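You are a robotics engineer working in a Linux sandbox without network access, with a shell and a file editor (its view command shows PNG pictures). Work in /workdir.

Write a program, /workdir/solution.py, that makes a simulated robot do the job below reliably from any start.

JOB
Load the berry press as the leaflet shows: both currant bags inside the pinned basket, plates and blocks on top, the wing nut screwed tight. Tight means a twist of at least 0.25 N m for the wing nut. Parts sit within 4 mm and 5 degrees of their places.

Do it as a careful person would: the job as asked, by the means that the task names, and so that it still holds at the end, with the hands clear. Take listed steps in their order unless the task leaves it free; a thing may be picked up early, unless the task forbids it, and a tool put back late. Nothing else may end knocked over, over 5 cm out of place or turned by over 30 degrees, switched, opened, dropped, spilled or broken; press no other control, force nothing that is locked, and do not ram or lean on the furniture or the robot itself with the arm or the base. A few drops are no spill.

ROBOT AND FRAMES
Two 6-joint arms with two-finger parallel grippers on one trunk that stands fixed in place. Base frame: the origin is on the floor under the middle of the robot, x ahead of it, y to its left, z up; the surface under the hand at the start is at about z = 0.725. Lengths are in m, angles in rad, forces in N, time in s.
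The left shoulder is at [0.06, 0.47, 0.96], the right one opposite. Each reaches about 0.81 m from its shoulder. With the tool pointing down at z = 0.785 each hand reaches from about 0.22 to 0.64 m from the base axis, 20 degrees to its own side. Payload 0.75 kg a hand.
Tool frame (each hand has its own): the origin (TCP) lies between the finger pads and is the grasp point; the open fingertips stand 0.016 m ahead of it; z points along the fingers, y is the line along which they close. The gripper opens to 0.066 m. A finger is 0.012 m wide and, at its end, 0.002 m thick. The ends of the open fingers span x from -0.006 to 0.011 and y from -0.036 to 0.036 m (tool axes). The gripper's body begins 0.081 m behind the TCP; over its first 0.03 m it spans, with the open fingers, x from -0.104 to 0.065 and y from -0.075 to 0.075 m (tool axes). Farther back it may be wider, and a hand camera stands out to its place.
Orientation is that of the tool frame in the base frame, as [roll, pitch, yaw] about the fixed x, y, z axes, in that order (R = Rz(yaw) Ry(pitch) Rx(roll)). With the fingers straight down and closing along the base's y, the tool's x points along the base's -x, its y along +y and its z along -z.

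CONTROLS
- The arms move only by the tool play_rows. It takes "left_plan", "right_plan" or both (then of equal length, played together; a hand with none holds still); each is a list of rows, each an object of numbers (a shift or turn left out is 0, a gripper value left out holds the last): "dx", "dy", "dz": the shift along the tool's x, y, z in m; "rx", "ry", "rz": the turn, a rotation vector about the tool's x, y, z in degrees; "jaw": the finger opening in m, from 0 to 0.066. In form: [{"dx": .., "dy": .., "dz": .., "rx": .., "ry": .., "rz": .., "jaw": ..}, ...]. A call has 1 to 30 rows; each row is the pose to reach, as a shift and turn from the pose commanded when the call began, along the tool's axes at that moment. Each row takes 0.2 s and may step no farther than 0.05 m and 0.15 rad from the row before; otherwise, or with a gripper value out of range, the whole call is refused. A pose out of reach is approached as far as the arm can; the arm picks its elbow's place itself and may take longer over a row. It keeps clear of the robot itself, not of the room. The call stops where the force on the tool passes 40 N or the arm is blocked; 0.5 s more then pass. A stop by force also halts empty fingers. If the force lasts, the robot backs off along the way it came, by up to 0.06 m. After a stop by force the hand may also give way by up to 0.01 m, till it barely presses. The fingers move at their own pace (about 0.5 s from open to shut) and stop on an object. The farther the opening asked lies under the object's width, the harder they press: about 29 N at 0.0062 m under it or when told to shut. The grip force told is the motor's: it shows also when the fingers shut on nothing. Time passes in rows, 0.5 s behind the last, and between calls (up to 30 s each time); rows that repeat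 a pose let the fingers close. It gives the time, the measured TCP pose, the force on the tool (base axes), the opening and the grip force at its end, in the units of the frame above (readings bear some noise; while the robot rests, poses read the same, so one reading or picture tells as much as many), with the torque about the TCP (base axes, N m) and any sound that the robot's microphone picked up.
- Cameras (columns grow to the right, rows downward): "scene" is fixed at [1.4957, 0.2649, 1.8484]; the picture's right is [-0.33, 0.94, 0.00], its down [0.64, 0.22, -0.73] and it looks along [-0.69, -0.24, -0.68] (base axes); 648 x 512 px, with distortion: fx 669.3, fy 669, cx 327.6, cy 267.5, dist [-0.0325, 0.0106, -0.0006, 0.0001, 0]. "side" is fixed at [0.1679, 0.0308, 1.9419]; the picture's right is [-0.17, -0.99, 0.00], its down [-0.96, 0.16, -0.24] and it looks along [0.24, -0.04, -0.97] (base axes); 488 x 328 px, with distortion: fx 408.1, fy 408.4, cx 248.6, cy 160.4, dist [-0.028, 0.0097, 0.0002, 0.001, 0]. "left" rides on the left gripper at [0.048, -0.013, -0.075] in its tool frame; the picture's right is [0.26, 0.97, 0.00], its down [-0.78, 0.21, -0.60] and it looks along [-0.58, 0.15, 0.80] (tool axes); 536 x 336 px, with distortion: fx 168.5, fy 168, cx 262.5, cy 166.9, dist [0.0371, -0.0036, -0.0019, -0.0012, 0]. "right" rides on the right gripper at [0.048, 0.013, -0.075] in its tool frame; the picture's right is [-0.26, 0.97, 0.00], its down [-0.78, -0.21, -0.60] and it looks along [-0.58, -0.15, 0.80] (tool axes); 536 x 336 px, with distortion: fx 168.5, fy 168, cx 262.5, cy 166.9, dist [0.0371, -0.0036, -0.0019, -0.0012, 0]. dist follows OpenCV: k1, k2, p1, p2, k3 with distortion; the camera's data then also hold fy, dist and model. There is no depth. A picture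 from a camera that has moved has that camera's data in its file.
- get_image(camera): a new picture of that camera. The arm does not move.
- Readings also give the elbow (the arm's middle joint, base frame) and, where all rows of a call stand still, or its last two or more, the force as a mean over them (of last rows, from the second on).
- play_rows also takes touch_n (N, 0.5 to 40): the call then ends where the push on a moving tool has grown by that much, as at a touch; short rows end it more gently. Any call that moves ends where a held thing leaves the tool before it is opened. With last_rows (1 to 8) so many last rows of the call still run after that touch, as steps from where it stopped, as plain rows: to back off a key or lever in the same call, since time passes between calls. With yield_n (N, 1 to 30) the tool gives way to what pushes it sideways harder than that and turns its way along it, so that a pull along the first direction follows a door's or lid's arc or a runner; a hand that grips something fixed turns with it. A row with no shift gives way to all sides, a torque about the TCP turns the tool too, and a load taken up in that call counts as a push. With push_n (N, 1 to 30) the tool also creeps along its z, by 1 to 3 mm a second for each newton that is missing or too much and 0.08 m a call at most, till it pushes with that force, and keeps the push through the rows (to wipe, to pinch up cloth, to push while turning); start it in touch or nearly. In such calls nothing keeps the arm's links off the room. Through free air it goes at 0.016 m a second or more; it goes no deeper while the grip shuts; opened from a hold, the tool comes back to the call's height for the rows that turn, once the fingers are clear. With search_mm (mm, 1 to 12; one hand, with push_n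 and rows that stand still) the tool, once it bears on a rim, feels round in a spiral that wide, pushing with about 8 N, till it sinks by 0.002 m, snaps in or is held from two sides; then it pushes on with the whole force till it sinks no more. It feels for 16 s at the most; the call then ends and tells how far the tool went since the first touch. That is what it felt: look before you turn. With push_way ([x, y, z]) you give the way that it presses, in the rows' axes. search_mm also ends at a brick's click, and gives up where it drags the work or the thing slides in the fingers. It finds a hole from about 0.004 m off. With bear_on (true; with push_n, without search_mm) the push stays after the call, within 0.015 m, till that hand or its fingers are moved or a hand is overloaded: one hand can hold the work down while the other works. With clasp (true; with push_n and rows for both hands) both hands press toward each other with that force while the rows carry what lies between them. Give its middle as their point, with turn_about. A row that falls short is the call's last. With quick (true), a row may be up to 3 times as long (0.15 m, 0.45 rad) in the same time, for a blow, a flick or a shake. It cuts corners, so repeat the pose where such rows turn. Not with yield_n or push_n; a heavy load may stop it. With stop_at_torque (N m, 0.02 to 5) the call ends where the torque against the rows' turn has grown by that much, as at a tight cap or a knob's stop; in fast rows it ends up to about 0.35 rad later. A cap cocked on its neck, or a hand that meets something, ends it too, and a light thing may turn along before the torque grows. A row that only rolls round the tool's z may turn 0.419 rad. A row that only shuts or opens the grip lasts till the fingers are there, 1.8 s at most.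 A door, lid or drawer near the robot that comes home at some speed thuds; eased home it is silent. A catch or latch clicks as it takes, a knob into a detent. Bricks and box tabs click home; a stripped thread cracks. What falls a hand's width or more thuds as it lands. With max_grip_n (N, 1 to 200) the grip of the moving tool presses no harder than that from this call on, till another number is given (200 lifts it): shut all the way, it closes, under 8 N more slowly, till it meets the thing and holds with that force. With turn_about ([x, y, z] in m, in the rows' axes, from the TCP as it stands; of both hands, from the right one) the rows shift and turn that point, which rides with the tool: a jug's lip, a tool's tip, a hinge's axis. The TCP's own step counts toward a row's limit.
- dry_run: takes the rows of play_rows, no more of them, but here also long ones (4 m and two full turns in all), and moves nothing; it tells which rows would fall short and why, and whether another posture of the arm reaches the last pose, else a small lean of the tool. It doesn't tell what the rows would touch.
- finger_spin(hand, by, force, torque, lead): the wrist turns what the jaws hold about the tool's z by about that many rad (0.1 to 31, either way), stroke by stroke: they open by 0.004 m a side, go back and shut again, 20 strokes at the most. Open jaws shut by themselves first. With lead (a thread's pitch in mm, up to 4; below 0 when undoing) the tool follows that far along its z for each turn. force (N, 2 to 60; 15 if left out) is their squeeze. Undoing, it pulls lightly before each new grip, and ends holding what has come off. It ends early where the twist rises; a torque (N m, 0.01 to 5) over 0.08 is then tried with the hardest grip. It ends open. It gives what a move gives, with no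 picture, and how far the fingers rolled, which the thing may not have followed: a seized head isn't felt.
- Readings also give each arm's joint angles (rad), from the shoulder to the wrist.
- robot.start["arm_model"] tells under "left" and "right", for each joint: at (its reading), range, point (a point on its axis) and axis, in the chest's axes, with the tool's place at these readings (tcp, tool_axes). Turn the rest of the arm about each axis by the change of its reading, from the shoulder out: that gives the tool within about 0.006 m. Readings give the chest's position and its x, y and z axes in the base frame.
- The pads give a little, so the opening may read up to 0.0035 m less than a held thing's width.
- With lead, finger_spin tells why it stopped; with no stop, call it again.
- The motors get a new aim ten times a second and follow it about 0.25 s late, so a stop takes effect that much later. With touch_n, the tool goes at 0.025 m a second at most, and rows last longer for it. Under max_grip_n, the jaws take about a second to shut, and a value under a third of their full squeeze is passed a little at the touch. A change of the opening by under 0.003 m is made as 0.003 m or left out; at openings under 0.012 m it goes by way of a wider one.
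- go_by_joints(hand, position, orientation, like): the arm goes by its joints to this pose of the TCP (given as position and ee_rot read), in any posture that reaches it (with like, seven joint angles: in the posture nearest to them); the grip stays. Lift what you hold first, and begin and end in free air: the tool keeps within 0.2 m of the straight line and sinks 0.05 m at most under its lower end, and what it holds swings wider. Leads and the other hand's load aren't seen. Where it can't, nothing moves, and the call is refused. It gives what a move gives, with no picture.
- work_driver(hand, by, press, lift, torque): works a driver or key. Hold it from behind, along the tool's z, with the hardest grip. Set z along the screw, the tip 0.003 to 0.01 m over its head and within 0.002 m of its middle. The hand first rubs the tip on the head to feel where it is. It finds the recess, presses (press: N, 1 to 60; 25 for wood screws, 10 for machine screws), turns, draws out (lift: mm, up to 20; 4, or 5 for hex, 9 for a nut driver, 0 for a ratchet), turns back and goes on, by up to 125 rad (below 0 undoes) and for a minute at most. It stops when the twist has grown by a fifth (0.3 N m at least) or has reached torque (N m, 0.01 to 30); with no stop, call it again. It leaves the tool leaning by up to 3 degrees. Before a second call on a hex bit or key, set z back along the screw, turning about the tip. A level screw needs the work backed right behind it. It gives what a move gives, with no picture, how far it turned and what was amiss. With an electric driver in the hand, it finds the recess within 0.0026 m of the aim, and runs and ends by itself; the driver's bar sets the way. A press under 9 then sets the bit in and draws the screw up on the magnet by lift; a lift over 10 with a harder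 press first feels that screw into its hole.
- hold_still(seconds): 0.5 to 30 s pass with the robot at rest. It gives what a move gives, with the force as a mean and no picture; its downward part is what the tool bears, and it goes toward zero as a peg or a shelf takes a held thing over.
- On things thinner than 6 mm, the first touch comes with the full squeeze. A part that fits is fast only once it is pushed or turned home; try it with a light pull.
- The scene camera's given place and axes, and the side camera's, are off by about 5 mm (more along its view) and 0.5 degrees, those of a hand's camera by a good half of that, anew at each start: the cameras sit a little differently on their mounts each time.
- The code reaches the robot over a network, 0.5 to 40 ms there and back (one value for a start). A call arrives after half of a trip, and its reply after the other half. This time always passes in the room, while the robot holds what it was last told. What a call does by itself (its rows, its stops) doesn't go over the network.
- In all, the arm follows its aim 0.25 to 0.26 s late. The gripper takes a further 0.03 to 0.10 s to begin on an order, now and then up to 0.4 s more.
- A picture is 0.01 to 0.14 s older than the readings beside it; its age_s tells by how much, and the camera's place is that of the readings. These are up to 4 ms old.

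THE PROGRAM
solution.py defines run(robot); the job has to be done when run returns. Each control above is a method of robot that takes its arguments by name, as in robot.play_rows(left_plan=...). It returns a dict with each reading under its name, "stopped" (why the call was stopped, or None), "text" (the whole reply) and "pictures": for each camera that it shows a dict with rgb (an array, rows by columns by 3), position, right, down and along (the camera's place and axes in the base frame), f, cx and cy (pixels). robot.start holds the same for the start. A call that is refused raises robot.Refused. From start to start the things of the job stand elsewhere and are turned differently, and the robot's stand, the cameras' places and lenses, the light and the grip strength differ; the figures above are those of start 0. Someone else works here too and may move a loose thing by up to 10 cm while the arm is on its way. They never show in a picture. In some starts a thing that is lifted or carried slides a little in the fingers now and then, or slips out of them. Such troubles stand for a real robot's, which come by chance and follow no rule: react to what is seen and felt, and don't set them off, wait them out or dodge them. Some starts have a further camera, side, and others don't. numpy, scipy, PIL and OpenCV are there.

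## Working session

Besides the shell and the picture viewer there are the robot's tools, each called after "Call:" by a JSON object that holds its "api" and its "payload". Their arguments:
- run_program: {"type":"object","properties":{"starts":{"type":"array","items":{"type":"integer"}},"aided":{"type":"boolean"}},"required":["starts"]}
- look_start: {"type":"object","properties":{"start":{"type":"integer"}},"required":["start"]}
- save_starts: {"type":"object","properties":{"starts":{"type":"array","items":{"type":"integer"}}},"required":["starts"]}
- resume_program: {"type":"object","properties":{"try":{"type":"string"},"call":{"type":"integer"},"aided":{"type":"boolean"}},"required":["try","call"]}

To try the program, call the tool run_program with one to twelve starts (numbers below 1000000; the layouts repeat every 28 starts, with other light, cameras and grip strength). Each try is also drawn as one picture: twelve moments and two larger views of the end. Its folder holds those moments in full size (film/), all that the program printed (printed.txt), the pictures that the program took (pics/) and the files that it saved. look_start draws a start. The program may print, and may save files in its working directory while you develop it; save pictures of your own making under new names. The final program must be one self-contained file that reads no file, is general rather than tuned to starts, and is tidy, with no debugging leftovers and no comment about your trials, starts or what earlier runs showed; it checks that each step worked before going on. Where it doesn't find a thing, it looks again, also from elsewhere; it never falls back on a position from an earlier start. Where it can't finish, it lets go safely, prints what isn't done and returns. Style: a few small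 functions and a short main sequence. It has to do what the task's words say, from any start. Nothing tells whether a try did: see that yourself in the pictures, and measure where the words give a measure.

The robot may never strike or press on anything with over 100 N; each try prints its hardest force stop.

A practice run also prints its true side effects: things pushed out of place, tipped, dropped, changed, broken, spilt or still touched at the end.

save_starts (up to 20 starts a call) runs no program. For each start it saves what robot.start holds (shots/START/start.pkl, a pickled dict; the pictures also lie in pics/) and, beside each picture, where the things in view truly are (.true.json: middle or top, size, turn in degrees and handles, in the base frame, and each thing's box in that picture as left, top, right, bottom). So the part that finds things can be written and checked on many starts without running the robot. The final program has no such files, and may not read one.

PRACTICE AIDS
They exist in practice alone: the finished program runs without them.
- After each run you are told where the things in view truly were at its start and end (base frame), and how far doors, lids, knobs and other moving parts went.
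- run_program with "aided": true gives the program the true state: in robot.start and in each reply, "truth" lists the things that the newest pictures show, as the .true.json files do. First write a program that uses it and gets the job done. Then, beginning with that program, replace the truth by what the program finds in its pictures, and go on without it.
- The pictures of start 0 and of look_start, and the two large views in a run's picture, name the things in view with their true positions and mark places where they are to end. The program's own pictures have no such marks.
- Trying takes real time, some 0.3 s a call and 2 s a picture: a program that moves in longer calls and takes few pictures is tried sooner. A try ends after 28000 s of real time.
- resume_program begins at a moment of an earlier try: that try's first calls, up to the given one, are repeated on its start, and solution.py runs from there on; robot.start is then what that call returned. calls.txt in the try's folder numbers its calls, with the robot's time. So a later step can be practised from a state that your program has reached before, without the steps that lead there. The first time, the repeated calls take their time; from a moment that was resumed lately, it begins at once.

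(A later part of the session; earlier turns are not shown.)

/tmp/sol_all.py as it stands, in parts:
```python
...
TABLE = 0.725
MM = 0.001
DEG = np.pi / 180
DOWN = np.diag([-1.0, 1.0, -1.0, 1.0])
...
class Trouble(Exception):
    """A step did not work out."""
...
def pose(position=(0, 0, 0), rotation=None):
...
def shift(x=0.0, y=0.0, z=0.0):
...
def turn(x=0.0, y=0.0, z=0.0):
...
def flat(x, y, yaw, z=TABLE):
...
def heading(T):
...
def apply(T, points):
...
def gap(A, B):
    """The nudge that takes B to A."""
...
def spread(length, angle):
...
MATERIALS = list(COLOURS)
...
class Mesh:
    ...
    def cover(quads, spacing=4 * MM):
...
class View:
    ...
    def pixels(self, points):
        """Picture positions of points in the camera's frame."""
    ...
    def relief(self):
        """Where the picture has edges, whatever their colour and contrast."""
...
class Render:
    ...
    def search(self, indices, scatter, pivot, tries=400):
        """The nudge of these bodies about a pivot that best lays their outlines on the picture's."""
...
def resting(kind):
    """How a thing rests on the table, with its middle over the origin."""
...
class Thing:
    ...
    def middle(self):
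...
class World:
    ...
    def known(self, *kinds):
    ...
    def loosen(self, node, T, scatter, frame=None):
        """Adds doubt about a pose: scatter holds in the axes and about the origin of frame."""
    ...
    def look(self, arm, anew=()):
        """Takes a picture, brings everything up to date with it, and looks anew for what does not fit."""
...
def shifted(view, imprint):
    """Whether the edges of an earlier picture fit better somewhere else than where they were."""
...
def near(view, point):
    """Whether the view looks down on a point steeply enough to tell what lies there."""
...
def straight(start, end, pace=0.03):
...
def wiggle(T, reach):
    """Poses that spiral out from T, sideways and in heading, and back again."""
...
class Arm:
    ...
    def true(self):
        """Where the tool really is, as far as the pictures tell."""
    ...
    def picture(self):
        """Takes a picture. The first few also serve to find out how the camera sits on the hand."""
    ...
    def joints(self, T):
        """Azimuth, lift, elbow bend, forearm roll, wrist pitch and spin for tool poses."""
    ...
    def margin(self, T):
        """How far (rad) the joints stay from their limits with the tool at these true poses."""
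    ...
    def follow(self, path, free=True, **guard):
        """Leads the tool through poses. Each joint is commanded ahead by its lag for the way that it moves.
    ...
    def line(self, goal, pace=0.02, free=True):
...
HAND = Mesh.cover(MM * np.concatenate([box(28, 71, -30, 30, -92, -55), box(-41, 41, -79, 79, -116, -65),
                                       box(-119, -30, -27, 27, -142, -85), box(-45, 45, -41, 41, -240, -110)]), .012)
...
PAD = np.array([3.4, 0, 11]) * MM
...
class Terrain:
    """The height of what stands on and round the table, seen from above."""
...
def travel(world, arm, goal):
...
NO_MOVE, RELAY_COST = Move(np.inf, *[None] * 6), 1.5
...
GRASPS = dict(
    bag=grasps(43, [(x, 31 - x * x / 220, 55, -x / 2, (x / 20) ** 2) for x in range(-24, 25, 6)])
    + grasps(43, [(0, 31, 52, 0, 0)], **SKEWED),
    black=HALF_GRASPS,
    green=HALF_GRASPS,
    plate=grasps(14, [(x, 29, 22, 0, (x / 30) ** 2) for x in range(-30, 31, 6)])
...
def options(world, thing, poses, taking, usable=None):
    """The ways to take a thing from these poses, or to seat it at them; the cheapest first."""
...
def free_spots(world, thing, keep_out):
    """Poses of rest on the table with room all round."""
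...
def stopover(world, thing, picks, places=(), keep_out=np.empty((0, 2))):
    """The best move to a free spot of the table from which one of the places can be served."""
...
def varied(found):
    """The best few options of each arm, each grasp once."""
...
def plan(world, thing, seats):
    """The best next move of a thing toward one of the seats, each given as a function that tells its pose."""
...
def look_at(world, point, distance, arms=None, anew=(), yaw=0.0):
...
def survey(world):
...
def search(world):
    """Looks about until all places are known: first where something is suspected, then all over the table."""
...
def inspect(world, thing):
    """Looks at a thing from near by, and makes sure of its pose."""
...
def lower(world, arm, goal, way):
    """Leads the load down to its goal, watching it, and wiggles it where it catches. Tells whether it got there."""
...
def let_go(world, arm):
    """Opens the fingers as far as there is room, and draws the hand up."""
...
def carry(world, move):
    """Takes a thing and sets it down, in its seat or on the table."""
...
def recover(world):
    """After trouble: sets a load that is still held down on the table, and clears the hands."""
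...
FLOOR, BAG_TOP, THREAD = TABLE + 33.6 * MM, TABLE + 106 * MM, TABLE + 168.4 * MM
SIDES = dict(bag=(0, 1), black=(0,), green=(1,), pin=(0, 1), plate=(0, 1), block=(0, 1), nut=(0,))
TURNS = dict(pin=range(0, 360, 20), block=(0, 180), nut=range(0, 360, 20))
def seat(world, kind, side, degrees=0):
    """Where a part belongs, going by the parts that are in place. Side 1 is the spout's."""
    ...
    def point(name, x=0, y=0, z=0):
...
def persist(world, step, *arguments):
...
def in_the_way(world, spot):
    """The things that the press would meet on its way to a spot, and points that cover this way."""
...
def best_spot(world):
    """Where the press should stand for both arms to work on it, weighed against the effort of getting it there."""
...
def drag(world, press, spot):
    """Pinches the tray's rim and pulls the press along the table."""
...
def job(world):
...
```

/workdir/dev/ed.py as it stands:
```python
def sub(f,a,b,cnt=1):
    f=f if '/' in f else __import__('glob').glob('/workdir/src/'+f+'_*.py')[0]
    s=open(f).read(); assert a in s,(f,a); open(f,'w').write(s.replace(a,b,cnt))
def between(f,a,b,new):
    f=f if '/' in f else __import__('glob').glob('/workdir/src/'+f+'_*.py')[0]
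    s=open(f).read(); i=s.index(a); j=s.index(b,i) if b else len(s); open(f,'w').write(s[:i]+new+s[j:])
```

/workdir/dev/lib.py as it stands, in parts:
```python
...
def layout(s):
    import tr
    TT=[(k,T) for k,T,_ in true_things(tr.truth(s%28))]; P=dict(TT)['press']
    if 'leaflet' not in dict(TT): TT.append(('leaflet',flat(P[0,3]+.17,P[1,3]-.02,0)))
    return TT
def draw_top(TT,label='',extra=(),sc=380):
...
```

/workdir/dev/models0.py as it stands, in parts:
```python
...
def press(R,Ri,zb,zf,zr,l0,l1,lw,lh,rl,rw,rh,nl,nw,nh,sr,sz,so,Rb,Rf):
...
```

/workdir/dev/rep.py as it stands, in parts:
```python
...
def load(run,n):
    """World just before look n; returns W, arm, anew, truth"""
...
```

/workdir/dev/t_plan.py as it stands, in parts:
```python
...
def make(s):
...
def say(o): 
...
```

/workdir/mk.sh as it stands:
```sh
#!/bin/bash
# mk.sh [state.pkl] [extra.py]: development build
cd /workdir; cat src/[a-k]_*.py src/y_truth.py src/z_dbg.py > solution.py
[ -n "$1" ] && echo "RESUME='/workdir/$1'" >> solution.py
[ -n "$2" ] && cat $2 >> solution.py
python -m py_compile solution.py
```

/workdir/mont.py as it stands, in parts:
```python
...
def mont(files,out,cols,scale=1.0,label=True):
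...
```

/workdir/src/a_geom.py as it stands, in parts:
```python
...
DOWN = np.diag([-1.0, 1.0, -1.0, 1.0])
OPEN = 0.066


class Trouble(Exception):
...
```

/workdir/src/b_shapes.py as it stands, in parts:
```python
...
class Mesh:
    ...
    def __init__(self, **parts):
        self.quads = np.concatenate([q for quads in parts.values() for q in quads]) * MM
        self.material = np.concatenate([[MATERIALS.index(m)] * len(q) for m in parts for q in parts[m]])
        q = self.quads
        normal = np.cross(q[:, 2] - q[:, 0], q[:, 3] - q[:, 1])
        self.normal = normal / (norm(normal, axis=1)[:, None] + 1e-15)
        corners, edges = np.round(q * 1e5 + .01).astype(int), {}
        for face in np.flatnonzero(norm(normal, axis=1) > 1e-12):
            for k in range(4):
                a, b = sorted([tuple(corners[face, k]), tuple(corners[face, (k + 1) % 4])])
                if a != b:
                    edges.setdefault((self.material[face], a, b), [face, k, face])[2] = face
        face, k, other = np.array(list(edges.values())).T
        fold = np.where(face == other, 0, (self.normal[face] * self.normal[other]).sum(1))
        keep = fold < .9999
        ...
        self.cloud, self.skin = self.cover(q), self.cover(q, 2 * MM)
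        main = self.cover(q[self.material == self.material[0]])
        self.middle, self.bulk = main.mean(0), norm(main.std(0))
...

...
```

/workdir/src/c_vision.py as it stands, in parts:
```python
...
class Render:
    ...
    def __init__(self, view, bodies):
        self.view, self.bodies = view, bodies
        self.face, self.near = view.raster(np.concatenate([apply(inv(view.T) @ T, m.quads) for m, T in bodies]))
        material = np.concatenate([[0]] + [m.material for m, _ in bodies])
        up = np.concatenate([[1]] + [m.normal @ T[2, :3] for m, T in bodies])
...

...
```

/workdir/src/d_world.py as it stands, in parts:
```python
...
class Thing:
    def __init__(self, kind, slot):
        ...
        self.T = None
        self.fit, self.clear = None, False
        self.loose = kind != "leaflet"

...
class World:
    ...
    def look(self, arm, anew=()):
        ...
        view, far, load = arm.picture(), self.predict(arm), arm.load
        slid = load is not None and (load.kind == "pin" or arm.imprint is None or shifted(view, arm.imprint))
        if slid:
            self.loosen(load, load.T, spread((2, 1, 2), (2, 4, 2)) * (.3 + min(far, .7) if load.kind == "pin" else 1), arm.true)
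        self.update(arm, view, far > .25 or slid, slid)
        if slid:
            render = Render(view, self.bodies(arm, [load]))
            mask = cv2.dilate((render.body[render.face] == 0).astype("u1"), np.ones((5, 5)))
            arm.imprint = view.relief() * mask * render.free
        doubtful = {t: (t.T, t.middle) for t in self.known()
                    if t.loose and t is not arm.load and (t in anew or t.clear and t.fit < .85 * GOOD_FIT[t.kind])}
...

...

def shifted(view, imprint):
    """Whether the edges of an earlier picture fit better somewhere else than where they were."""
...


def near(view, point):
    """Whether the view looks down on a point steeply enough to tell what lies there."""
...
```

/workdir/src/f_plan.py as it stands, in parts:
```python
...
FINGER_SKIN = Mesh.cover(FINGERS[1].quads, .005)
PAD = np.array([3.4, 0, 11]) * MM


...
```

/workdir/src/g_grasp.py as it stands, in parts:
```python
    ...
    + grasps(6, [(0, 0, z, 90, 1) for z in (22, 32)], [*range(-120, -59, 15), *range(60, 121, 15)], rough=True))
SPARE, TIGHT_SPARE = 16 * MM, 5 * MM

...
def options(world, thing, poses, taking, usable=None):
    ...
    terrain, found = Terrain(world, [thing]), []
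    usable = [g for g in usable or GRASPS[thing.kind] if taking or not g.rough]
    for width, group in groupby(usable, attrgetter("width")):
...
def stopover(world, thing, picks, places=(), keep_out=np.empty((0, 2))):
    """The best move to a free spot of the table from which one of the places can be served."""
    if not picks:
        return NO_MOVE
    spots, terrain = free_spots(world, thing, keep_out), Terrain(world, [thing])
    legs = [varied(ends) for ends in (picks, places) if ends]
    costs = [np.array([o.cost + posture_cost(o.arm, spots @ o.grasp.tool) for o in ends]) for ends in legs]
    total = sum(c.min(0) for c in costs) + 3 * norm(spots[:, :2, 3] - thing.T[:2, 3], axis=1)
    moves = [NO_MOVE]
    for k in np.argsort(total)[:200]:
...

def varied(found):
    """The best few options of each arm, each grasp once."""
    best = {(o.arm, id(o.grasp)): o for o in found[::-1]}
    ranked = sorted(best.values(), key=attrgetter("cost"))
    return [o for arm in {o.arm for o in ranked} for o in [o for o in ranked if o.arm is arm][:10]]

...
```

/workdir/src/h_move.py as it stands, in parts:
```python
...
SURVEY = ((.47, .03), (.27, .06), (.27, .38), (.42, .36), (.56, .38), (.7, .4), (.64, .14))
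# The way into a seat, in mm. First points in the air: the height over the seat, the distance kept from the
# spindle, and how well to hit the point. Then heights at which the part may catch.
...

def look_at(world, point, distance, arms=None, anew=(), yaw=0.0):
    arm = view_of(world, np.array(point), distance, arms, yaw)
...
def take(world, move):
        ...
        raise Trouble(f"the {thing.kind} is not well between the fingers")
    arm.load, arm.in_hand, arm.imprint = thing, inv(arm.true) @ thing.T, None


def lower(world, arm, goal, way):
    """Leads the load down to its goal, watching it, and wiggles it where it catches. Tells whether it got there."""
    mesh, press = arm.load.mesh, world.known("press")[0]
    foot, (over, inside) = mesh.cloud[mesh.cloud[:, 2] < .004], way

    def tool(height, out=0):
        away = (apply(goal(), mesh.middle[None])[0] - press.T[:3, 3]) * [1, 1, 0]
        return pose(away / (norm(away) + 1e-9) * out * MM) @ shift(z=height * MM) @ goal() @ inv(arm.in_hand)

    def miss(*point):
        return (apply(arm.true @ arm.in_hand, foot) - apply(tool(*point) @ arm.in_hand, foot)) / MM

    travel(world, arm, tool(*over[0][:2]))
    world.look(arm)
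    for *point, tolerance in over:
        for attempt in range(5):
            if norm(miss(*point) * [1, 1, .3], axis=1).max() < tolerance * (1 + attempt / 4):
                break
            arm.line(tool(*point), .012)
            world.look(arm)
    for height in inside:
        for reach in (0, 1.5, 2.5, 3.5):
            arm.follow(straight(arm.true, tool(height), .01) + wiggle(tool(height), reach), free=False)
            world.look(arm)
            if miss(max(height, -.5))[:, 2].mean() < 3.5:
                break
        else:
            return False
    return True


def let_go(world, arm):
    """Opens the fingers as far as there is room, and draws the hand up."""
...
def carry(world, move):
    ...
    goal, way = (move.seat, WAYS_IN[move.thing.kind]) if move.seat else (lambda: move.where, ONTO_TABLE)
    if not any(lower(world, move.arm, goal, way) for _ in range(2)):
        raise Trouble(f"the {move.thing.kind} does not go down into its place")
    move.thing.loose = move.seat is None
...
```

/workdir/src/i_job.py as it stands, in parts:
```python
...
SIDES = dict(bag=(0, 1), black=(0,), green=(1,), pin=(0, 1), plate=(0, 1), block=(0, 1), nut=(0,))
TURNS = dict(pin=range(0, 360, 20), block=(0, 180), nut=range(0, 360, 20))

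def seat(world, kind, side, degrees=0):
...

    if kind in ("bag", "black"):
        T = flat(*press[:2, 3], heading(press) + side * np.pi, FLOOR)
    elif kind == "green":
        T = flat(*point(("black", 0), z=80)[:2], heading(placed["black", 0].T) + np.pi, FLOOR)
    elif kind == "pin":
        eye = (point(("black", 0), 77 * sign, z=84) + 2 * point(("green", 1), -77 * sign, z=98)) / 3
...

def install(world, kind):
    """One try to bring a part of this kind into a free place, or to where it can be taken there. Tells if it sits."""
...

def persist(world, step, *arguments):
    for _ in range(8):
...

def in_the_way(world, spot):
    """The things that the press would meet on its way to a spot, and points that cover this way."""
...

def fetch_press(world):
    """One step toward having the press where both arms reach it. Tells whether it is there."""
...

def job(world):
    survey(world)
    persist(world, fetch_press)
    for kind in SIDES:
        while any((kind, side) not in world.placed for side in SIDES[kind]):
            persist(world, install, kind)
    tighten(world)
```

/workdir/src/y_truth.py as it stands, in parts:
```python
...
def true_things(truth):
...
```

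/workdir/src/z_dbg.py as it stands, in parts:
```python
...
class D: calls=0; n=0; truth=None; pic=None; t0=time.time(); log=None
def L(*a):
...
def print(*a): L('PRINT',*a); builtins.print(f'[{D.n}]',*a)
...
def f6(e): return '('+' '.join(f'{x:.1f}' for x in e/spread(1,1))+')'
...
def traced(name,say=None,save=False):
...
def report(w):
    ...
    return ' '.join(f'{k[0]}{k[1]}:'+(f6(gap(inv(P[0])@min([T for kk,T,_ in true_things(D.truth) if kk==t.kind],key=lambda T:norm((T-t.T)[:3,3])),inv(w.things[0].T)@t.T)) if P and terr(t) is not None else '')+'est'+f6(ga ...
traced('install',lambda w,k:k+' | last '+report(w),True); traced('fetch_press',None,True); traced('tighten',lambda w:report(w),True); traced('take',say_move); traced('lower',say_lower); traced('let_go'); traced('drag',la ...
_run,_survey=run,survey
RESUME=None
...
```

```bash
cd /workdir; cat > /tmp/e.py <<'E'
from ed import *
sub('b',"        main = self.cover(","        self.foot = self.cloud[self.cloud[:, 2] < 4 * MM]\n        main = self.cover(")
sub('a',"OPEN = 0.066\n","OPEN = 0.066\nPAD = np.array([3.4, 0, 11]) * MM  # Where the fingers take hold, in the tool frame.\n")
sub('f',"PAD = np.array([3.4, 0, 11]) * MM\n","")
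sub('d','''        slid = load is not None and (load.kind == "pin" or arm.imprint is None or shifted(view, arm.imprint))
        if slid:
            self.loosen(load, load.T, spread((2, 1, 2), (2, 4, 2)) * (.3 + min(far, .7) if load.kind == "pin" else 1), arm.true)
''','''        small = load is not None and load.kind == "pin"
        slid = load is not None and (arm.imprint is None or shifted(view, *arm.imprint, slack=small))
        if slid:
            self.loosen(load, load.T, spread((1.5, .6, 1.5), (1.2, 3.5, 1.5)) / (1 + small), arm.true @ pose(PAD))
''')
sub('d','''            mask = cv2.dilate((render.body[render.face] == 0).astype("u1"), np.ones((5, 5)))
            arm.imprint = view.relief() * mask * render.free
''','''            mask = render.material[render.face] == MATERIALS.index("brass") if small else render.body[render.face] == 0
            arm.imprint = view.relief(), cv2.dilate(mask.astype("f4"), np.ones((5, 5))) * render.free
''')
sub('c','''        material = np.concatenate([[0]] + [m.material for m, _ in bodies])''','''        self.material = material = np.concatenate([[0]] + [m.material for m, _ in bodies])''')
between('d','def shifted(','def near(','''def shifted(view, relief, mask, slack):
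    """Whether the edges of an earlier picture fit better away from where they were, by more than slack pixels."""
    now = np.pad(view.relief(), 12)
    match = cv2.matchTemplate(now, relief * mask, cv2.TM_CCORR) / np.sqrt(cv2.matchTemplate(now ** 2, mask, cv2.TM_CCORR) + .01)
    return match[12 - slack:13 + slack, 12 - slack:13 + slack].max() < .88 * match.max()


''')
between('h','# The way into a seat','def look_at','''# The way into a seat, in mm: heights over the seat and distances kept from the spindle. The points in the air
# also tell how well to hit them; at the later ones the part may catch.
HALF_IN = ((62, 0), (40, 0), (16, 2), (-3, 2), (-2, -1))
WAYS_IN = dict(bag=(((90, 14, 6), (28, 3, 3), (13, 1, 1.5)), ((-2, 0),)),
               black=(((108, 3, 5), (82, 0, 1.5)), HALF_IN),
               green=(((110, 5, 4), (82, 0, 1.5)), HALF_IN),
               pin=(((62, 0, 3), (46, 0, 1.2)), ((33, 0), (18, 0), (-3, 0))),
               plate=(((62, 12, 5), (43, 2, 3), (33, 0, 1.2)), ((21, 0), (9, 0), (-4, 0))),
               block=(((38, 10, 5), (21, 1, 3), (11, 0, 1.2)), ((-3, 0),)),
               nut=(((28, 0, 3), (12, 0, 1)), ((-3, 0),)))
ONTO_TABLE = (((30, 0, 9), (10, 0, 6)), ((-2, 0),))


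''')
between('h','def lower(','def let_go(','''def lower(world, arm, goal, way):
    """Leads the load down to its goal, watching it, and wiggles it where it catches. Tells whether it got down."""
    mesh, press, (over, inside) = arm.load.mesh, world.known("press")[0], way

    def tool(height, out):
        away = (apply(goal(), mesh.middle[None])[0] - press.T[:3, 3]) * [1, 1, 0]
        return pose(away / (norm(away) + 1e-9) * out * MM) @ shift(z=height * MM) @ goal() @ inv(arm.in_hand)

    def miss(*point):
        return (apply(arm.true @ arm.in_hand, mesh.foot) - apply(tool(*point) @ arm.in_hand, mesh.foot)) / MM

    travel(world, arm, tool(*over[0][:2]))
    world.look(arm)
    for *point, tolerance in over:
        for attempt in range(5):
            if norm(miss(*point) * [1, 1, .3], axis=1).max() < tolerance * (1 + attempt / 4):
                break
            arm.line(tool(*point), .012)
            world.look(arm)
    for height, out in inside:
        for reach in (0, 1.5, 2.5, 3.5)[:3 + (height > 0)]:
            arm.follow(straight(arm.true, tool(height, out), .01) + wiggle(tool(height, out), reach), free=False)
            world.look(arm)
            if miss(max(height, 0), out)[:, 2].max() < 4 + (height > 0):
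                break
        else:
            return miss(0, 0)[:, 2].mean() < 6
    return True


''')
sub('h','''    if not any(lower(world, move.arm, goal, way) for _ in range(2)):
''','''    if not lower(world, move.arm, goal, way):
''')
sub('h','''    arm.load, arm.in_hand, arm.imprint = thing, inv(arm.true) @ thing.T, None
''','''    arm.load, arm.in_hand, arm.imprint, thing.loose = thing, inv(arm.true) @ thing.T, None, True
''')
sub('d','''        self.fit, self.clear = None, False
''','''        self.fit, self.clear, self.seatings = None, False, 0
''')
sub('i','''    if kind in ("bag", "black"):
        T = flat(*press[:2, 3], heading(press) + side * np.pi, FLOOR)
    elif kind == "green":
        T = flat(*point(("black", 0), z=80)[:2], heading(placed["black", 0].T) + np.pi, FLOOR)
''','''    if kind in ("bag", "black", "green"):
        T = flat(*press[:2, 3], heading(press) + side * np.pi, FLOOR)
''')
between('i','def install(','def persist(','''def badly_seated(world, kind, side):
    thing, goal = world.placed[kind, side], seat(world, kind, side)
    turns = [heading(thing.T) - heading(goal)] if kind in ("pin", "nut") else (0, np.pi)
    misses = [apply(thing.T, thing.mesh.foot) - apply(goal @ turn(z=angle), thing.mesh.foot) for angle in turns]
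    return min(norm(miss, axis=1).max() for miss in misses) > dict(bag=6, block=3.5).get(kind, 5) * MM


def look_over(world, arm):
    """Looks at the parts on the press from two sides."""
    for thing in world.placed.values():
        world.loosen(thing, thing.T, spread(1, 1))
    for yaw in (-.8, .8):
        look_at(world, world.known("press")[0].T[:3, 3] + [0, 0, .12], .13, [arm], yaw=yaw)


def review(world, arm, kinds):
    """Strikes parts of these kinds off the list of those in place, where they sit badly and can be taken again."""
    look_over(world, arm)
    for (kind, side), thing in list(world.placed.items()):
        if kind in kinds and thing.seatings < 3 and badly_seated(world, kind, side):
            if plan(world, thing, seats(world, kind, [side])).thing:
                print(f"The {kind} sits badly and is taken again.")
                del world.placed[kind, side]


def seats(world, kind, sides):
    return [partial(seat, world, kind, side, degrees) for side in sides for degrees in TURNS.get(kind, (0,))]


def install(world):
    """Brings the next part into its place, or to where it can be taken there. Tells whether all parts are in."""
    search(world)
    empty = [(kind, side) for kind in SIDES for side in SIDES[kind] if (kind, side) not in world.placed]
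    if not empty:
        return True
    kind = empty[0][0]
    free = seats(world, kind, [side for other, side in empty if other == kind])
    thing = min((t for t in world.known(kind) if t not in world.placed.values()),
                key=lambda t: (t.loose, plan(world, t, free).cost))
    inspect(world, thing)
    move = plan(world, thing, free)
    if move.thing is None:
        raise Trouble(f"no way to bring the {kind} to its place")
    carry(world, move)
    if move.seat:
        world.placed[kind, move.seat.args[2]] = thing
        thing.seatings += 1
        review(world, move.arm, (kind, "bag"))
    return False


def fork(arm, nut, yaw, height=0.0):
    """The tool's pose with the open fingers astride the nut's hub, leaning as far as the arm's reach demands."""
    x, y, _ = nut.T[:3, 3] - arm.shoulder
    lean = max(1 - .55 / norm((x, y)), 0) / arm.hand
    return pose(nut.T[:3, 3] + [0, 0, .02 + height]) @ turn(lean * y, -lean * x) @ turn(z=yaw) @ DOWN @ pose(-PAD)


def twist(arm, nut, yaw, end):
    """Turns the fork from one heading to another, and in small steps once the nut resists. Tells whether it is tight."""
    try:
        arm.follow([fork(arm, nut, a) for a in np.arange(yaw, end, -5 * DEG)], False, stop_at_torque=SNUG)
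    except Trouble:
        end += (heading(arm.true @ DOWN) - end + .2) % (2 * np.pi) - .2
    for k, yaw in enumerate(np.arange(end, end - 40 * DEG, -2 * DEG)):
        arm.follow([fork(arm, nut, yaw)], False)
        torque = arm.reply[arm.name + "_ft_torque"][2]
        if torque > TIGHT or torque < SNUG and k > 1 or arm.margin(arm.true) < .05:
            break
    return torque > TIGHT


def screw(world):
    """Turns the nut on by half a turn: the open fingers push its wings round. Tells whether it is tight."""
    nut = world.placed["nut", 0]
    arm = min(world.arms, key=lambda arm: norm((nut.T[:3, 3] - arm.shoulder)[:2]))
    spin, yaw = min(((arm.joints(fork(arm, nut, yaw))[5] + 2.7) % (2 * np.pi) - 2.7, yaw)
                    for yaw in heading(nut.T) + np.array([0, np.pi]))
    arm.jaw = .05
    travel(world, arm, fork(arm, nut, yaw, .033))
    world.look(arm)
    arm.line(fork(arm, nut, yaw), free=False)
    if arm.true[2, 3] > fork(arm, nut, yaw)[2, 3] + .008:
        nut.T = nut.T @ turn(z=90 * DEG)
        raise Trouble("the fingers did not get down between the nut's wings")
    tight = twist(arm, nut, yaw, yaw + spin - 2.4)
    yaw = heading(arm.true @ DOWN)
    nut.T = flat(*nut.T[:2, 3], yaw + 59 * DEG, nut.T[2, 3] - .8 * MM)
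    world.loosen(nut, nut.T, spread((0, 0, 1), (0, 0, 3)))
    arm.follow(straight(arm.true, fork(arm, nut, yaw + .5)) + straight(fork(arm, nut, yaw + .5), fork(arm, nut, yaw + .5, .033)), False)
    world.look(arm)
    return tight


''')
between('i','def persist(','def in_the_way(','''def persist(world, step, limit):
    """Repeats a step until it tells that it is through, clearing the hands after each trouble."""
    for _ in range(limit):
        try:
            if step(world):
                return
        except Trouble as trouble:
            print("Trying again:", trouble)
            recover(world)
    raise Trouble(f"gave up on the step '{step.__name__}'")


''')
between('i','def job(',None,'''def job(world):
    survey(world)
    persist(world, fetch_press, 10)
    persist(world, install, 40)
    persist(world, screw, 24)
    look_over(world, world.arms[0])
    for kind, side in world.placed:
        if kind != "nut" and badly_seated(world, kind, side):
            print(f"Not sure that the {kind} sits well.")
    if world.placed["nut", 0].T[2, 3] > THREAD - 7 * MM:
        print("Not done: the nut is tight, but not down on the blocks.")
''')
sub('i','TURNS = dict(','SNUG, TIGHT = .2, .5  # Readings in N m, with an allowance for the friction in the wrist.\nTURNS = dict(')
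sub('g','''    usable = [g for g in usable''','''    usable = [g for g in usable''')
sub('g','''SPARE, TIGHT_SPARE =''','''# A long part should not stick out of the camera's picture.
GRASPS["block"] = [g._replace(cost=g.cost + (max(inv(g.tool)[0, 3] - .012, 0) / .012) ** 2) for g in GRASPS["block"]]
SPARE, TIGHT_SPARE =''')
sub('z',"traced('install',lambda w,k:k+' | last '+report(w),True);","traced('install',lambda w:' | last '+report(w),True);")
sub('z',"traced('tighten',lambda w:report(w),True);","traced('screw',None,True); traced('review');")
sub('z',"_run,_survey=run,survey",'''_twist=twist
def twist(arm,nut,yaw,end):
    f=arm.follow
    def g(*a,**k):
        try: f(*a,**k)
        finally: L('   yaw %.0f j6 %.2f'%(heading(arm.true@DOWN)/DEG,arm.joints(arm.read)[5]),'tq',arm.reply[arm.name+'_ft_torque'][2],'z %.1f'%((arm.true[2,3]-nut.T[2,3])*1e3))
    arm.follow=g
    try: return _twist(arm,nut,yaw,end)
    finally: del arm.follow; L('   nut',f6(gap(nut.T,shift(z=TABLE))),[(t['centre'],t['yaw']) for k,T,t in true_things(D.truth or []) if k=='nut'])
_bad=badly_seated
def badly_seated(w,kind,side):
    t=w.placed[kind,side]; r=_bad(w,kind,side); P=[T for k,T,_ in true_things(D.truth or []) if k=='press']; tr=[(T,tt) for k,T,tt in true_things(D.truth or []) if k==kind]
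    s=''
    if P and tr:
        T,tt=min(tr,key=lambda T:norm(apply(T[0],t.mesh.middle[None])[0]-t.middle)); s='true'+f6(gap(inv(P[0])@T,np.eye(4)))+f" tilt {tt.get('tilt')}"
    L('   seat',kind,side,'BAD' if r else 'ok','est'+f6(gap(inv(w.things[0].T)@t.T,np.eye(4))),s); return r
_run,_survey=run,survey''')
sub('z',"traced('install',lambda w:' | last '+report(w),True);","traced('install',None,True);")
E
./py /tmp/e.py; ./mk.sh; cat > dev/t_seq.py <<'E'
from t_plan import *
def go(s):
    W=make(s); out=[]; press=W.things[0]; t0=time.time()
    for _ in range(6):
        spot=best_spot(W)
        if norm(spot-press.T[:2,3])<.02: break
        bl,sw=in_the_way(W,spot)
        if bl:
            m=stopover(W,bl[0],options(W,bl[0],[bl[0].T],True),keep_out=sw); out.append(f'aside-{bl[0].kind}:{m.cost:.1f}')
            if m.thing is None: break
            m.thing.T=m.where
        else: out.append(f'drag{(spot-press.T[:2,3])*100//1}->{spot}'); press.T=shift(*spot-press.T[:2,3])@press.T
    for kind in SIDES:
        for _ in SIDES[kind]:
            for k in range(4):
                free=seats(W,kind,[s for s in SIDES[kind] if (kind,s) not in W.placed])
                m=min((plan(W,t,free) for t in W.known(kind) if t not in W.placed.values()),key=lambda m:m.cost)
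                if m.thing is None:
                    t=[t for t in W.known(kind) if t not in W.placed.values()][0]; out.append(f'FAIL-{kind}@{t.middle[:2]}'); t.T=free[0](); W.placed[kind,free[0].args[2]]=t; break
                out.append(f"{kind[:3] if m.seat else kind[:3].upper()}{m.arm.name[0]}{m.cost:.1f}"); m.thing.T=m.where
                if m.seat: W.placed[kind,m.seat.args[2]]=m.thing; break
            else: out.append('LOOP'); print(s,*out,flush=True); return
    print(s,*out,f'{time.time()-t0:.0f}s',flush=True)
if __name__=='__main__':
  for s in sys.argv[1:]: go(int(s))
E
(./py dev/t_seq.py $(seq 0 13) > /tmp/s1.txt 2>&1 &  ./py dev/t_seq.py $(seq 14 27) > /tmp/s2.txt 2>&1; wait); cat /tmp/s1.txt /tmp/s2.txt
```

```text
0 aside-green:0.0 aside-bag:0.5 drag[-14.   8.]->[ 0.43 -0.02] bagr2.2 bagr2.7 blal1.4 grel0.0 PINl3.0 pinl1.3 PINl3.1 pinl1.5 plar0.6 PLAr3.7 plar0.6 blor0.7 blor0.8 nutl0.3 20s
1 drag[-6.  4.]->[ 0.39 -0.04] bagr2.2 bagr2.6 blal0.9 grel0.0 pinl1.3 FAIL-pin@[0.23 0.25] plar0.6 plar0.7 blor0.7 blor2.3 nutl0.3 15s
2 aside-block:0.5 drag[-20.   4.]->[ 0.37 -0.06] bagr2.2 BAGr4.7 bagr2.5 BLAl3.1 blal0.6 grel0.0 PINl3.2 pinl1.3 PINl3.8 pinl1.6 plar0.6 plar0.6 blor0.6 blol0.7 nutl0.3 25s
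3 drag[-8.  5.]->[0.39 0.  ] bagr2.2 FAIL-bag@[ 0.68 -0.27] blal0.2 grel0.4 pinl1.5 pinl2.0 plar0.6 plar0.7 blor0.7 blor0.7 nutl0.1 14s
4 aside-green:0.1 drag[-17.  10.]->[0.39 0.  ] bagr2.2 BAGr3.6 bagr2.4 blal0.3 grel0.0 pinl1.4 pinl1.8 plar0.6 plar0.7 blor0.7 blor1.1 nutl0.1 17s
5 aside-block:0.3 drag[-7.  4.]->[ 0.39 -0.06] bagr2.2 bagr2.6 blal1.0 grel0.1 pinl1.5 pinl2.3 plar0.7 plar0.9 blor0.7 BLOr3.2 blor0.7 nutl0.4 22s
6 drag[-9.  5.]->[ 0.37 -0.06] bagr1.8 bagr2.6 BLAl1.9 blal0.1 grel0.5 pinl1.3 PINl3.1 pinr1.5 plar0.6 plar0.6 blor0.7 blor0.7 nutl0.3 18s
7 drag[-7.  1.]->[0.39 0.  ] bagr1.8 bagr2.7 blal0.0 grel0.4 pinl1.3 pinl1.7 plar0.6 PLAr2.8 plar0.6 blor0.7 blor0.8 nutl0.1 18s
8 drag[-10.   1.]->[ 0.43 -0.02] bagr1.8 bagr2.7 blal0.6 grel0.0 pinl1.3 PINl3.3 pinl1.6 plar0.6 plar0.6 blor0.7 blor0.8 nutl0.3 15s
9 aside-block:0.4 drag[-11.   2.]->[ 0.43 -0.02] bagr1.8 bagr3.0 blal0.6 grel0.0 pinl1.3 PINl3.3 pinl1.6 plar0.6 plar0.6 blor0.7 blor0.8 nutl0.3 17s
10 drag[-15.  -2.]->[0.39 0.  ] bagr1.8 BAGr4.2 bagr2.6 blal0.6 grel0.0 pinl1.3 pinl1.7 plar0.6 plar0.6 blor0.7 blor0.8 nutl0.3 13s
11 aside-block:0.6 drag[-15.   1.]->[0.39 0.  ] bagr2.0 bagr2.6 BLAl2.8 blal0.6 grel0.0 pinl1.5 PINl3.1 pinl1.5 plar0.6 plar0.7 blol0.7 blor0.7 nutl0.1 15s
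12 drag[-11.   1.]->[ 0.39 -0.02] bagr2.2 bagr2.7 blal0.3 grel0.0 PINl3.1 pinl1.3 PINl3.3 pinl1.5 plar0.6 plar0.7 blor0.7 blor0.7 nutl0.5 18s
13 drag[-7.  3.]->[0.39 0.  ] bagr2.2 bagr2.6 blal0.2 grel0.0 pinl2.1 PINl4.1 pinl1.5 plar0.7 plar0.7 blor0.7 blor0.8 nutl0.1 16s
14 aside-block:0.3 drag[-18.  -2.]->[0.39 0.  ] bagr2.2 bagr3.2 BLAl1.7 blal0.2 grel0.0 PINl3.0 pinl1.3 PINl3.1 pinl1.6 plar0.6 plar0.7 blor0.7 blor0.7 nutl0.1 25s
15 drag[-12.   1.]->[ 0.46 -0.06] bagr1.8 bagr1.8 blal0.8 grel2.4 pinl2.1 pinl2.9 plar0.6 PLAr3.1 plar0.6 blor0.7 blor0.7 nutl1.0 17s
16 aside-block:0.3 drag[-19.  -4.]->[0.39 0.  ] bagr2.2 bagr2.8 blal1.2 grel0.0 PINl3.4 pinl1.3 PINl5.5 pinl1.6 plar0.6 plar0.7 blor0.7 blol0.7 nutl0.1 17s
17 drag[-4.  6.]->[ 0.37 -0.04] bagr2.0 bagr2.7 blal0.3 grel0.0 pinl1.3 PINl5.8 pinl1.6 plar0.6 plar0.6 blor1.0 BLOr6.1 blor0.7 nutl0.6 18s
18 drag[-7.  7.]->[ 0.43 -0.02] BAGr3.0 bagr2.0 bagr3.3 blal0.8 grel0.0 PINl3.5 pinl1.3 PINl6.4 pinl1.5 plar0.6 PLAr5.0 plar0.7 blor0.7 blor1.0 nutl0.3 19s
19 aside-bag:0.4 aside-block:0.2 drag[-18.  -1.]->[0.39 0.  ] bagr2.0 BAGr3.2 bagr2.4 blal0.1 grel0.1 pinl1.7 PINl3.0 pinl1.5 plar0.6 plar0.6 blor0.7 blol0.8 nutl0.8 16s
20 drag[-12.   0.]->[0.39 0.  ] bagr2.6 bagr2.8 blal0.3 grel0.0 pinl2.1 PINl3.6 pinl1.5 plar0.6 plar0.6 blor0.7 blor0.8 nutl0.1 13s
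21 bagr2.2 bagr2.7 blal0.4 grel0.0 pinl0.3 PINl3.2 pinl1.5 plar0.6 plar1.4 blor0.7 BLOr3.6 blor0.7 nutl0.3 16s
22 drag[-8.  5.]->[ 0.37 -0.04] bagr2.2 bagr2.6 blal0.3 grel0.0 PINl3.1 pinl1.3 PINl3.5 pinl1.5 plar0.6 plar0.9 blor0.6 blor2.6 nutl0.2 21s
23 drag[-10.   2.]->[0.39 0.02] bagr2.2 bagr2.6 blal0.2 grel0.0 pinl1.3 pinl4.0 plar0.6 PLAr2.0 plar0.7 blor0.7 BLOl2.8 blol0.7 nutl0.0 19s
24 drag[-11.  -4.]->[0.39 0.  ] bagr2.2 bagr2.6 blal1.4 grel0.0 PINl3.0 pinl1.3 PINl3.6 pinl1.6 plar0.7 plar1.5 blor0.8 blor0.8 nutl0.1 21s
25 drag[-5. -2.]->[0.39 0.  ] bagr2.2 BAGr4.3 bagr2.6 blal0.2 grel0.0 pinl1.3 PINl3.2 pinl1.5 plar0.6 plar0.9 blor0.7 blor0.9 nutl0.1 13s
26 drag[-11.   5.]->[0.39 0.  ] bagr1.8 BAGr5.5 bagl1.8 blal0.9 grel0.0 pinl1.6 pinl1.8 plar0.6 PLAr2.3 plar0.6 blor0.7 blor1.2 nutl0.1 12s
27 aside-black:0.1 aside-green:0.2 drag[-3. 13.]->[0.39 0.  ] bagr1.8 BAGr4.0 bagr2.6 blal0.0 grel0.4 PINl3.0 pinl1.3 PINl3.1 pinl1.5 plar0.6 plar0.6 blor1.6 FAIL-block@[ 0.24 -0.05] nutl0.1 18s
```

```bash
cd /workdir; cat > /tmp/t.py <<'E'
from t_plan import *
ims=[]
for s in (1,3,27,16,17,18):
    W=make(s); ims.append(draw_top(layout(s),str(s),sc=480))
    for t in W.known('pin','bag','block'):
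        o=options(W,t,[t.T],True)
        if not o or o[0].cost>1.5: print(s,t.kind,t.middle,round(heading(t.T)/DEG),'tilt',round(np.degrees(np.arccos(t.T[2,2]))),[say(x) for x in o[:3]],'extent',W.extent)
mont(ims,'v/a.png',3)
E
./py /tmp/t.py
```

```text
3 bag [ 0.68 -0.27  0.76] 102 tilt 0 [] extent (array([ 0.25, -0.41]), array([0.71, 0.45]))
16 pin [0.69 0.31 0.73] 7 tilt 90 [] extent (array([ 0.29, -0.37]), array([0.7 , 0.55]))
18 pin [0.33 0.27 0.73] -19 tilt 90 ['l2.2r', 'l2.3r', 'l2.7r'] extent (array([ 0.23, -0.46]), array([0.8 , 0.45]))
```

View /workdir/v/a.png

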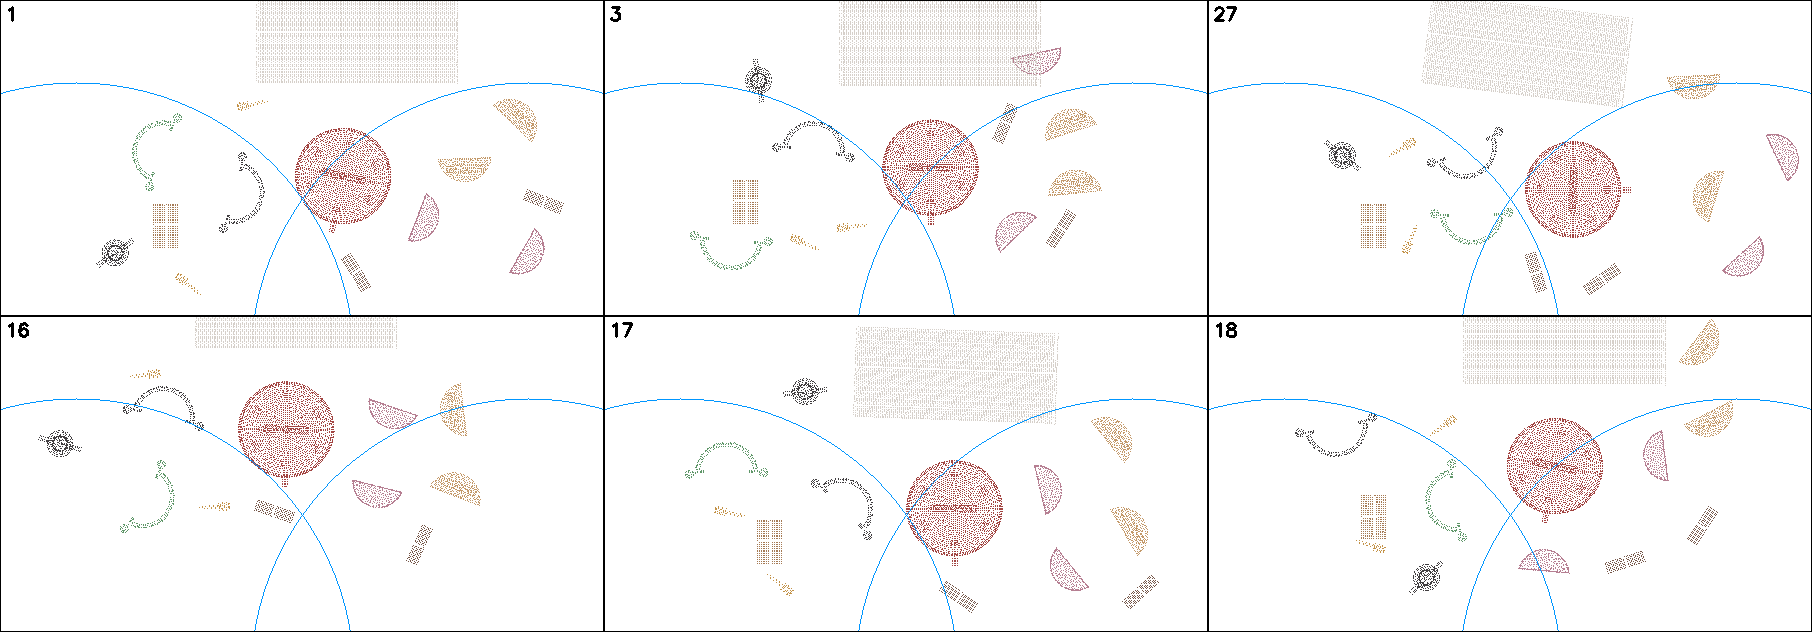

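```bash
cd /workdir; cat > /tmp/t.py <<'E'
import t_seq
from t_seq import *
import lib
_plan=lib.plan
def plan2(W,t,seats):
    m=_plan(W,t,seats)
    if m.thing is None:
        p=options(W,t,[t.T],True); q=options(W,t,[s() for s in seats],False)
        print('  ',t.kind,t.middle,'picks',[say(x) for x in p[:5]],'places',[say(x) for x in q[:5]],'press',W.things[0].T[:2,3],heading(W.things[0].T)/DEG)
        if p: print('  spots',len(free_spots(W,t,np.empty((0,2)))))
    return m
t_seq.plan=plan2
go(1); go(27)
E
./py /tmp/t.py
```

```text
   pin [0.23 0.25 0.73] picks ['l1.4r', 'l1.8r', 'l2.7r', 'l2.7r', 'l2.8r'] places ['r0.0', 'r0.0', 'r0.0', 'r0.0', 'r0.0'] press [ 0.39 -0.04] -102.0
  spots 3724
   pin [0.23 0.25 0.73] picks ['l1.4r', 'l1.8r', 'l2.7r', 'l2.7r', 'l2.8r'] places ['r0.0', 'r0.0', 'r0.0', 'r0.0', 'r0.0'] press [ 0.39 -0.04] -102.0
  spots 3827
1 drag[-6.  4.]->[ 0.39 -0.04] bagr2.2 bagr2.6 blal0.9 grel0.0 pinl1.3 FAIL-pin@[0.23 0.25] plar0.6 plar0.7 blor0.7 blor2.3 nutl0.3 17s
   block [ 0.24 -0.05  0.74] picks [] places ['l0.3', 'r0.3', 'l0.3', 'r0.3', 'r0.3'] press [0.39 0.  ] -1.0
   block [ 0.24 -0.05  0.74] picks [] places ['l0.3', 'r0.3', 'l0.3', 'r0.3', 'l0.4'] press [0.39 0.  ] -1.0
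27 aside-black:0.1 aside-green:0.2 drag[-3. 13.]->[0.39 0.  ] bagr1.8 BAGr4.0 bagr2.6 blal0.0 grel0.4 PINl3.0 pinl1.3 PINl3.1 pinl1.5 plar0.6 plar0.6 blor1.6 FAIL-block@[ 0.24 -0.05] nutl0.1 21s
```

```bash
cd /workdir; cat > /tmp/e.py <<'E'
from ed import *
sub('g',"    legs = [varied(ends) for ends in (picks, places) if ends]\n","    legs = [varied(ends, resting(thing.kind)) for ends in (picks, places) if ends]\n    if not all(legs):\n        return NO_MOVE\n")
sub('g','''    if not picks:
        return NO_MOVE
    spots, terrain = free_spots(world, thing, keep_out), Terrain(world, [thing])
    legs = [varied(ends, resting(thing.kind)) for ends in (picks, places) if ends]
    if not all(legs):
        return NO_MOVE
''','''    legs = [varied(ends, resting(thing.kind)) for ends in ((picks, places) if places else (picks,))]
    spots, terrain = free_spots(world, thing, keep_out), Terrain(world, [thing])
    if not all(legs) or not len(spots):
        return NO_MOVE
''')
sub('g','''def varied(found):
    """The best few options of each arm, each grasp once."""
    best = {(o.arm, id(o.grasp)): o for o in found[::-1]}
    ranked = sorted(best.values(), key=attrgetter("cost"))
''','''def varied(found, rest):
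    """The best few options of each arm that keep the hand over the table for a thing at rest, each grasp once."""
    best = {(o.arm, id(o.grasp)): o for o in found[::-1]}.values()
    ranked = sorted((o for o in best if apply(rest @ o.grasp.tool, HAND)[:, 2].min() > 0), key=attrgetter("cost"))
''')
between('i','def fetch_press(','def job(','''def hemmed_in(world, spot):
    """The parts that could not be taken any more once the basket stands at a spot."""
    later, yaw = copy(world), heading(world.known("press")[0].T)
    later.things = press, black, green = [copy(t) for t in world.known("press", "black", "green")]
    press.T, black.T, green.T = flat(*spot, yaw), flat(*spot, yaw, FLOOR), flat(*spot, yaw + np.pi, FLOOR)
    return [t for t in world.known("pin", "plate", "block", "nut")
            if norm(t.middle[:2] - spot) < .2 and not options(later, t, [t.T], True)]


def put_aside(world, thing, keep_out):
    inspect(world, thing)
    move = stopover(world, thing, options(world, thing, [thing.T], True), keep_out=keep_out)
    if move.thing is None:
        raise Trouble(f"no room to put the {thing.kind} aside")
    carry(world, move)


def fetch_press(world):
    """One step toward having the press where both arms reach it. Tells whether it is there."""
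    search(world)
    press = world.known("press")[0]
    inspect(world, press)
    spot = best_spot(world)
    there = norm(spot - press.T[:2, 3]) < .02
    blockers, swept = in_the_way(world, spot)
    blockers = ([] if there else blockers) + hemmed_in(world, spot)
    if blockers:
        put_aside(world, blockers[0], np.r_[swept, spot + 1.3 * (swept[-len(swept) // 6:] - spot)])
    elif not there:
        drag(world, press, spot)
    return there and not blockers


''')
sub('/workdir/dev/t_seq.py','''        if norm(spot-press.T[:2,3])<.02: break
        bl,sw=in_the_way(W,spot)
''','''        there=norm(spot-press.T[:2,3])<.02
        bl,sw=in_the_way(W,spot); bl=([] if there else bl)+hemmed_in(W,spot); sw=np.r_[sw, spot + 1.3 * (sw[-len(sw) // 6:] - spot)]
        if there and not bl: break
''')
sub('/workdir/dev/lib.py',"flat(P[0,3]+.17,P[1,3]-.02,0)","flat(P[0,3]+.17,P[1,3]+(.05 if s%28==3 else -.02),0)")
E
./py /tmp/e.py; ./mk.sh;  (./py dev/t_seq.py 0 1 3 4 5 16 > /tmp/s1.txt 2>&1 &  ./py dev/t_seq.py 17 18 19 27 22 > /tmp/s2.txt 2>&1; wait); cat /tmp/s1.txt /tmp/s2.txt
```

```text
0 aside-green:0.1 aside-bag:0.5 drag[-14.   8.]->[ 0.43 -0.02] bagr2.2 bagr2.7 blal1.4 grel0.0 PINl2.8 pinl1.3 PINl3.1 pinl1.5 plar0.6 PLAr3.7 plar0.6 blor0.7 blor0.8 nutl0.3 13s
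1 drag[-6.  4.]->[ 0.39 -0.04] bagr2.2 bagr2.6 blal0.9 grel0.0 pinl1.3 PINl5.4 pinl1.5 plar0.6 plar0.7 blor0.7 blor2.3 nutl0.3 9s
3 drag[-8.  5.]->[0.39 0.  ] bagr2.2 BAGr5.6 bagr2.6 blal0.2 grel0.4 pinl1.5 pinl2.0 plar0.6 plar0.7 blor0.7 blor0.7 nutl0.1 10s
4 aside-green:0.1 drag[-17.  10.]->[0.39 0.  ] bagr2.2 BAGr3.6 bagr2.4 blal0.3 grel0.0 pinl1.4 pinl1.8 plar0.6 plar0.7 blor0.7 blor1.1 nutl0.1 11s
5 aside-block:0.6 drag[-7.  4.]->[ 0.39 -0.06] bagr2.2 bagr2.6 blal1.0 grel0.1 pinl1.5 pinl2.3 plar0.7 plar0.9 blor0.7 blor0.7 nutl0.4 17s
16 aside-block:0.4 drag[-19.  -4.]->[0.39 0.  ] bagr2.2 bagr2.8 blal1.2 grel0.0 PINl2.8 pinl1.3 PINl5.4 pinl1.5 plar0.6 plar0.7 blol0.7 blor0.7 nutl0.1 21s
17 drag[-4.  6.]->[ 0.37 -0.04] bagr2.0 bagr2.7 blal0.3 grel0.0 pinl1.3 PINl4.3 pinl1.5 plar0.6 plar0.6 blor1.0 BLOr6.1 blor0.7 nutl0.6 12s
18 drag[-7.  7.]->[ 0.43 -0.02] BAGr3.0 bagr2.0 bagr3.3 blal0.8 grel0.0 PINl3.1 pinl1.3 PINl6.1 pinl1.5 plar0.6 PLAr5.0 plar0.7 blor0.7 blor1.0 nutl0.3 16s
19 aside-bag:0.5 aside-block:0.8 drag[-18.  -1.]->[0.39 0.  ] bagl1.9 bagr2.4 blal0.1 grel0.1 pinl1.7 PINl3.0 pinl1.5 plar0.6 plar0.6 blor0.7 blor1.0 nutl0.8 14s
27 aside-black:0.2 aside-green:0.4 aside-block:0.6 drag[-5. 11.]->[ 0.37 -0.02] bagr1.8 BAGr4.1 bagr2.8 blal0.0 grel0.7 PINl2.8 pinl1.3 PINl3.0 pinl1.5 plar0.6 plar0.6 blor0.7 blor1.6 nutl0.1 18s
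22 drag[-8.  5.]->[ 0.37 -0.04] bagr2.2 bagr2.6 blal0.3 grel0.0 PINl2.8 pinl1.3 PINl3.3 pinl1.5 plar0.6 plar0.9 blor0.6 blor2.6 nutl0.2 12s
```

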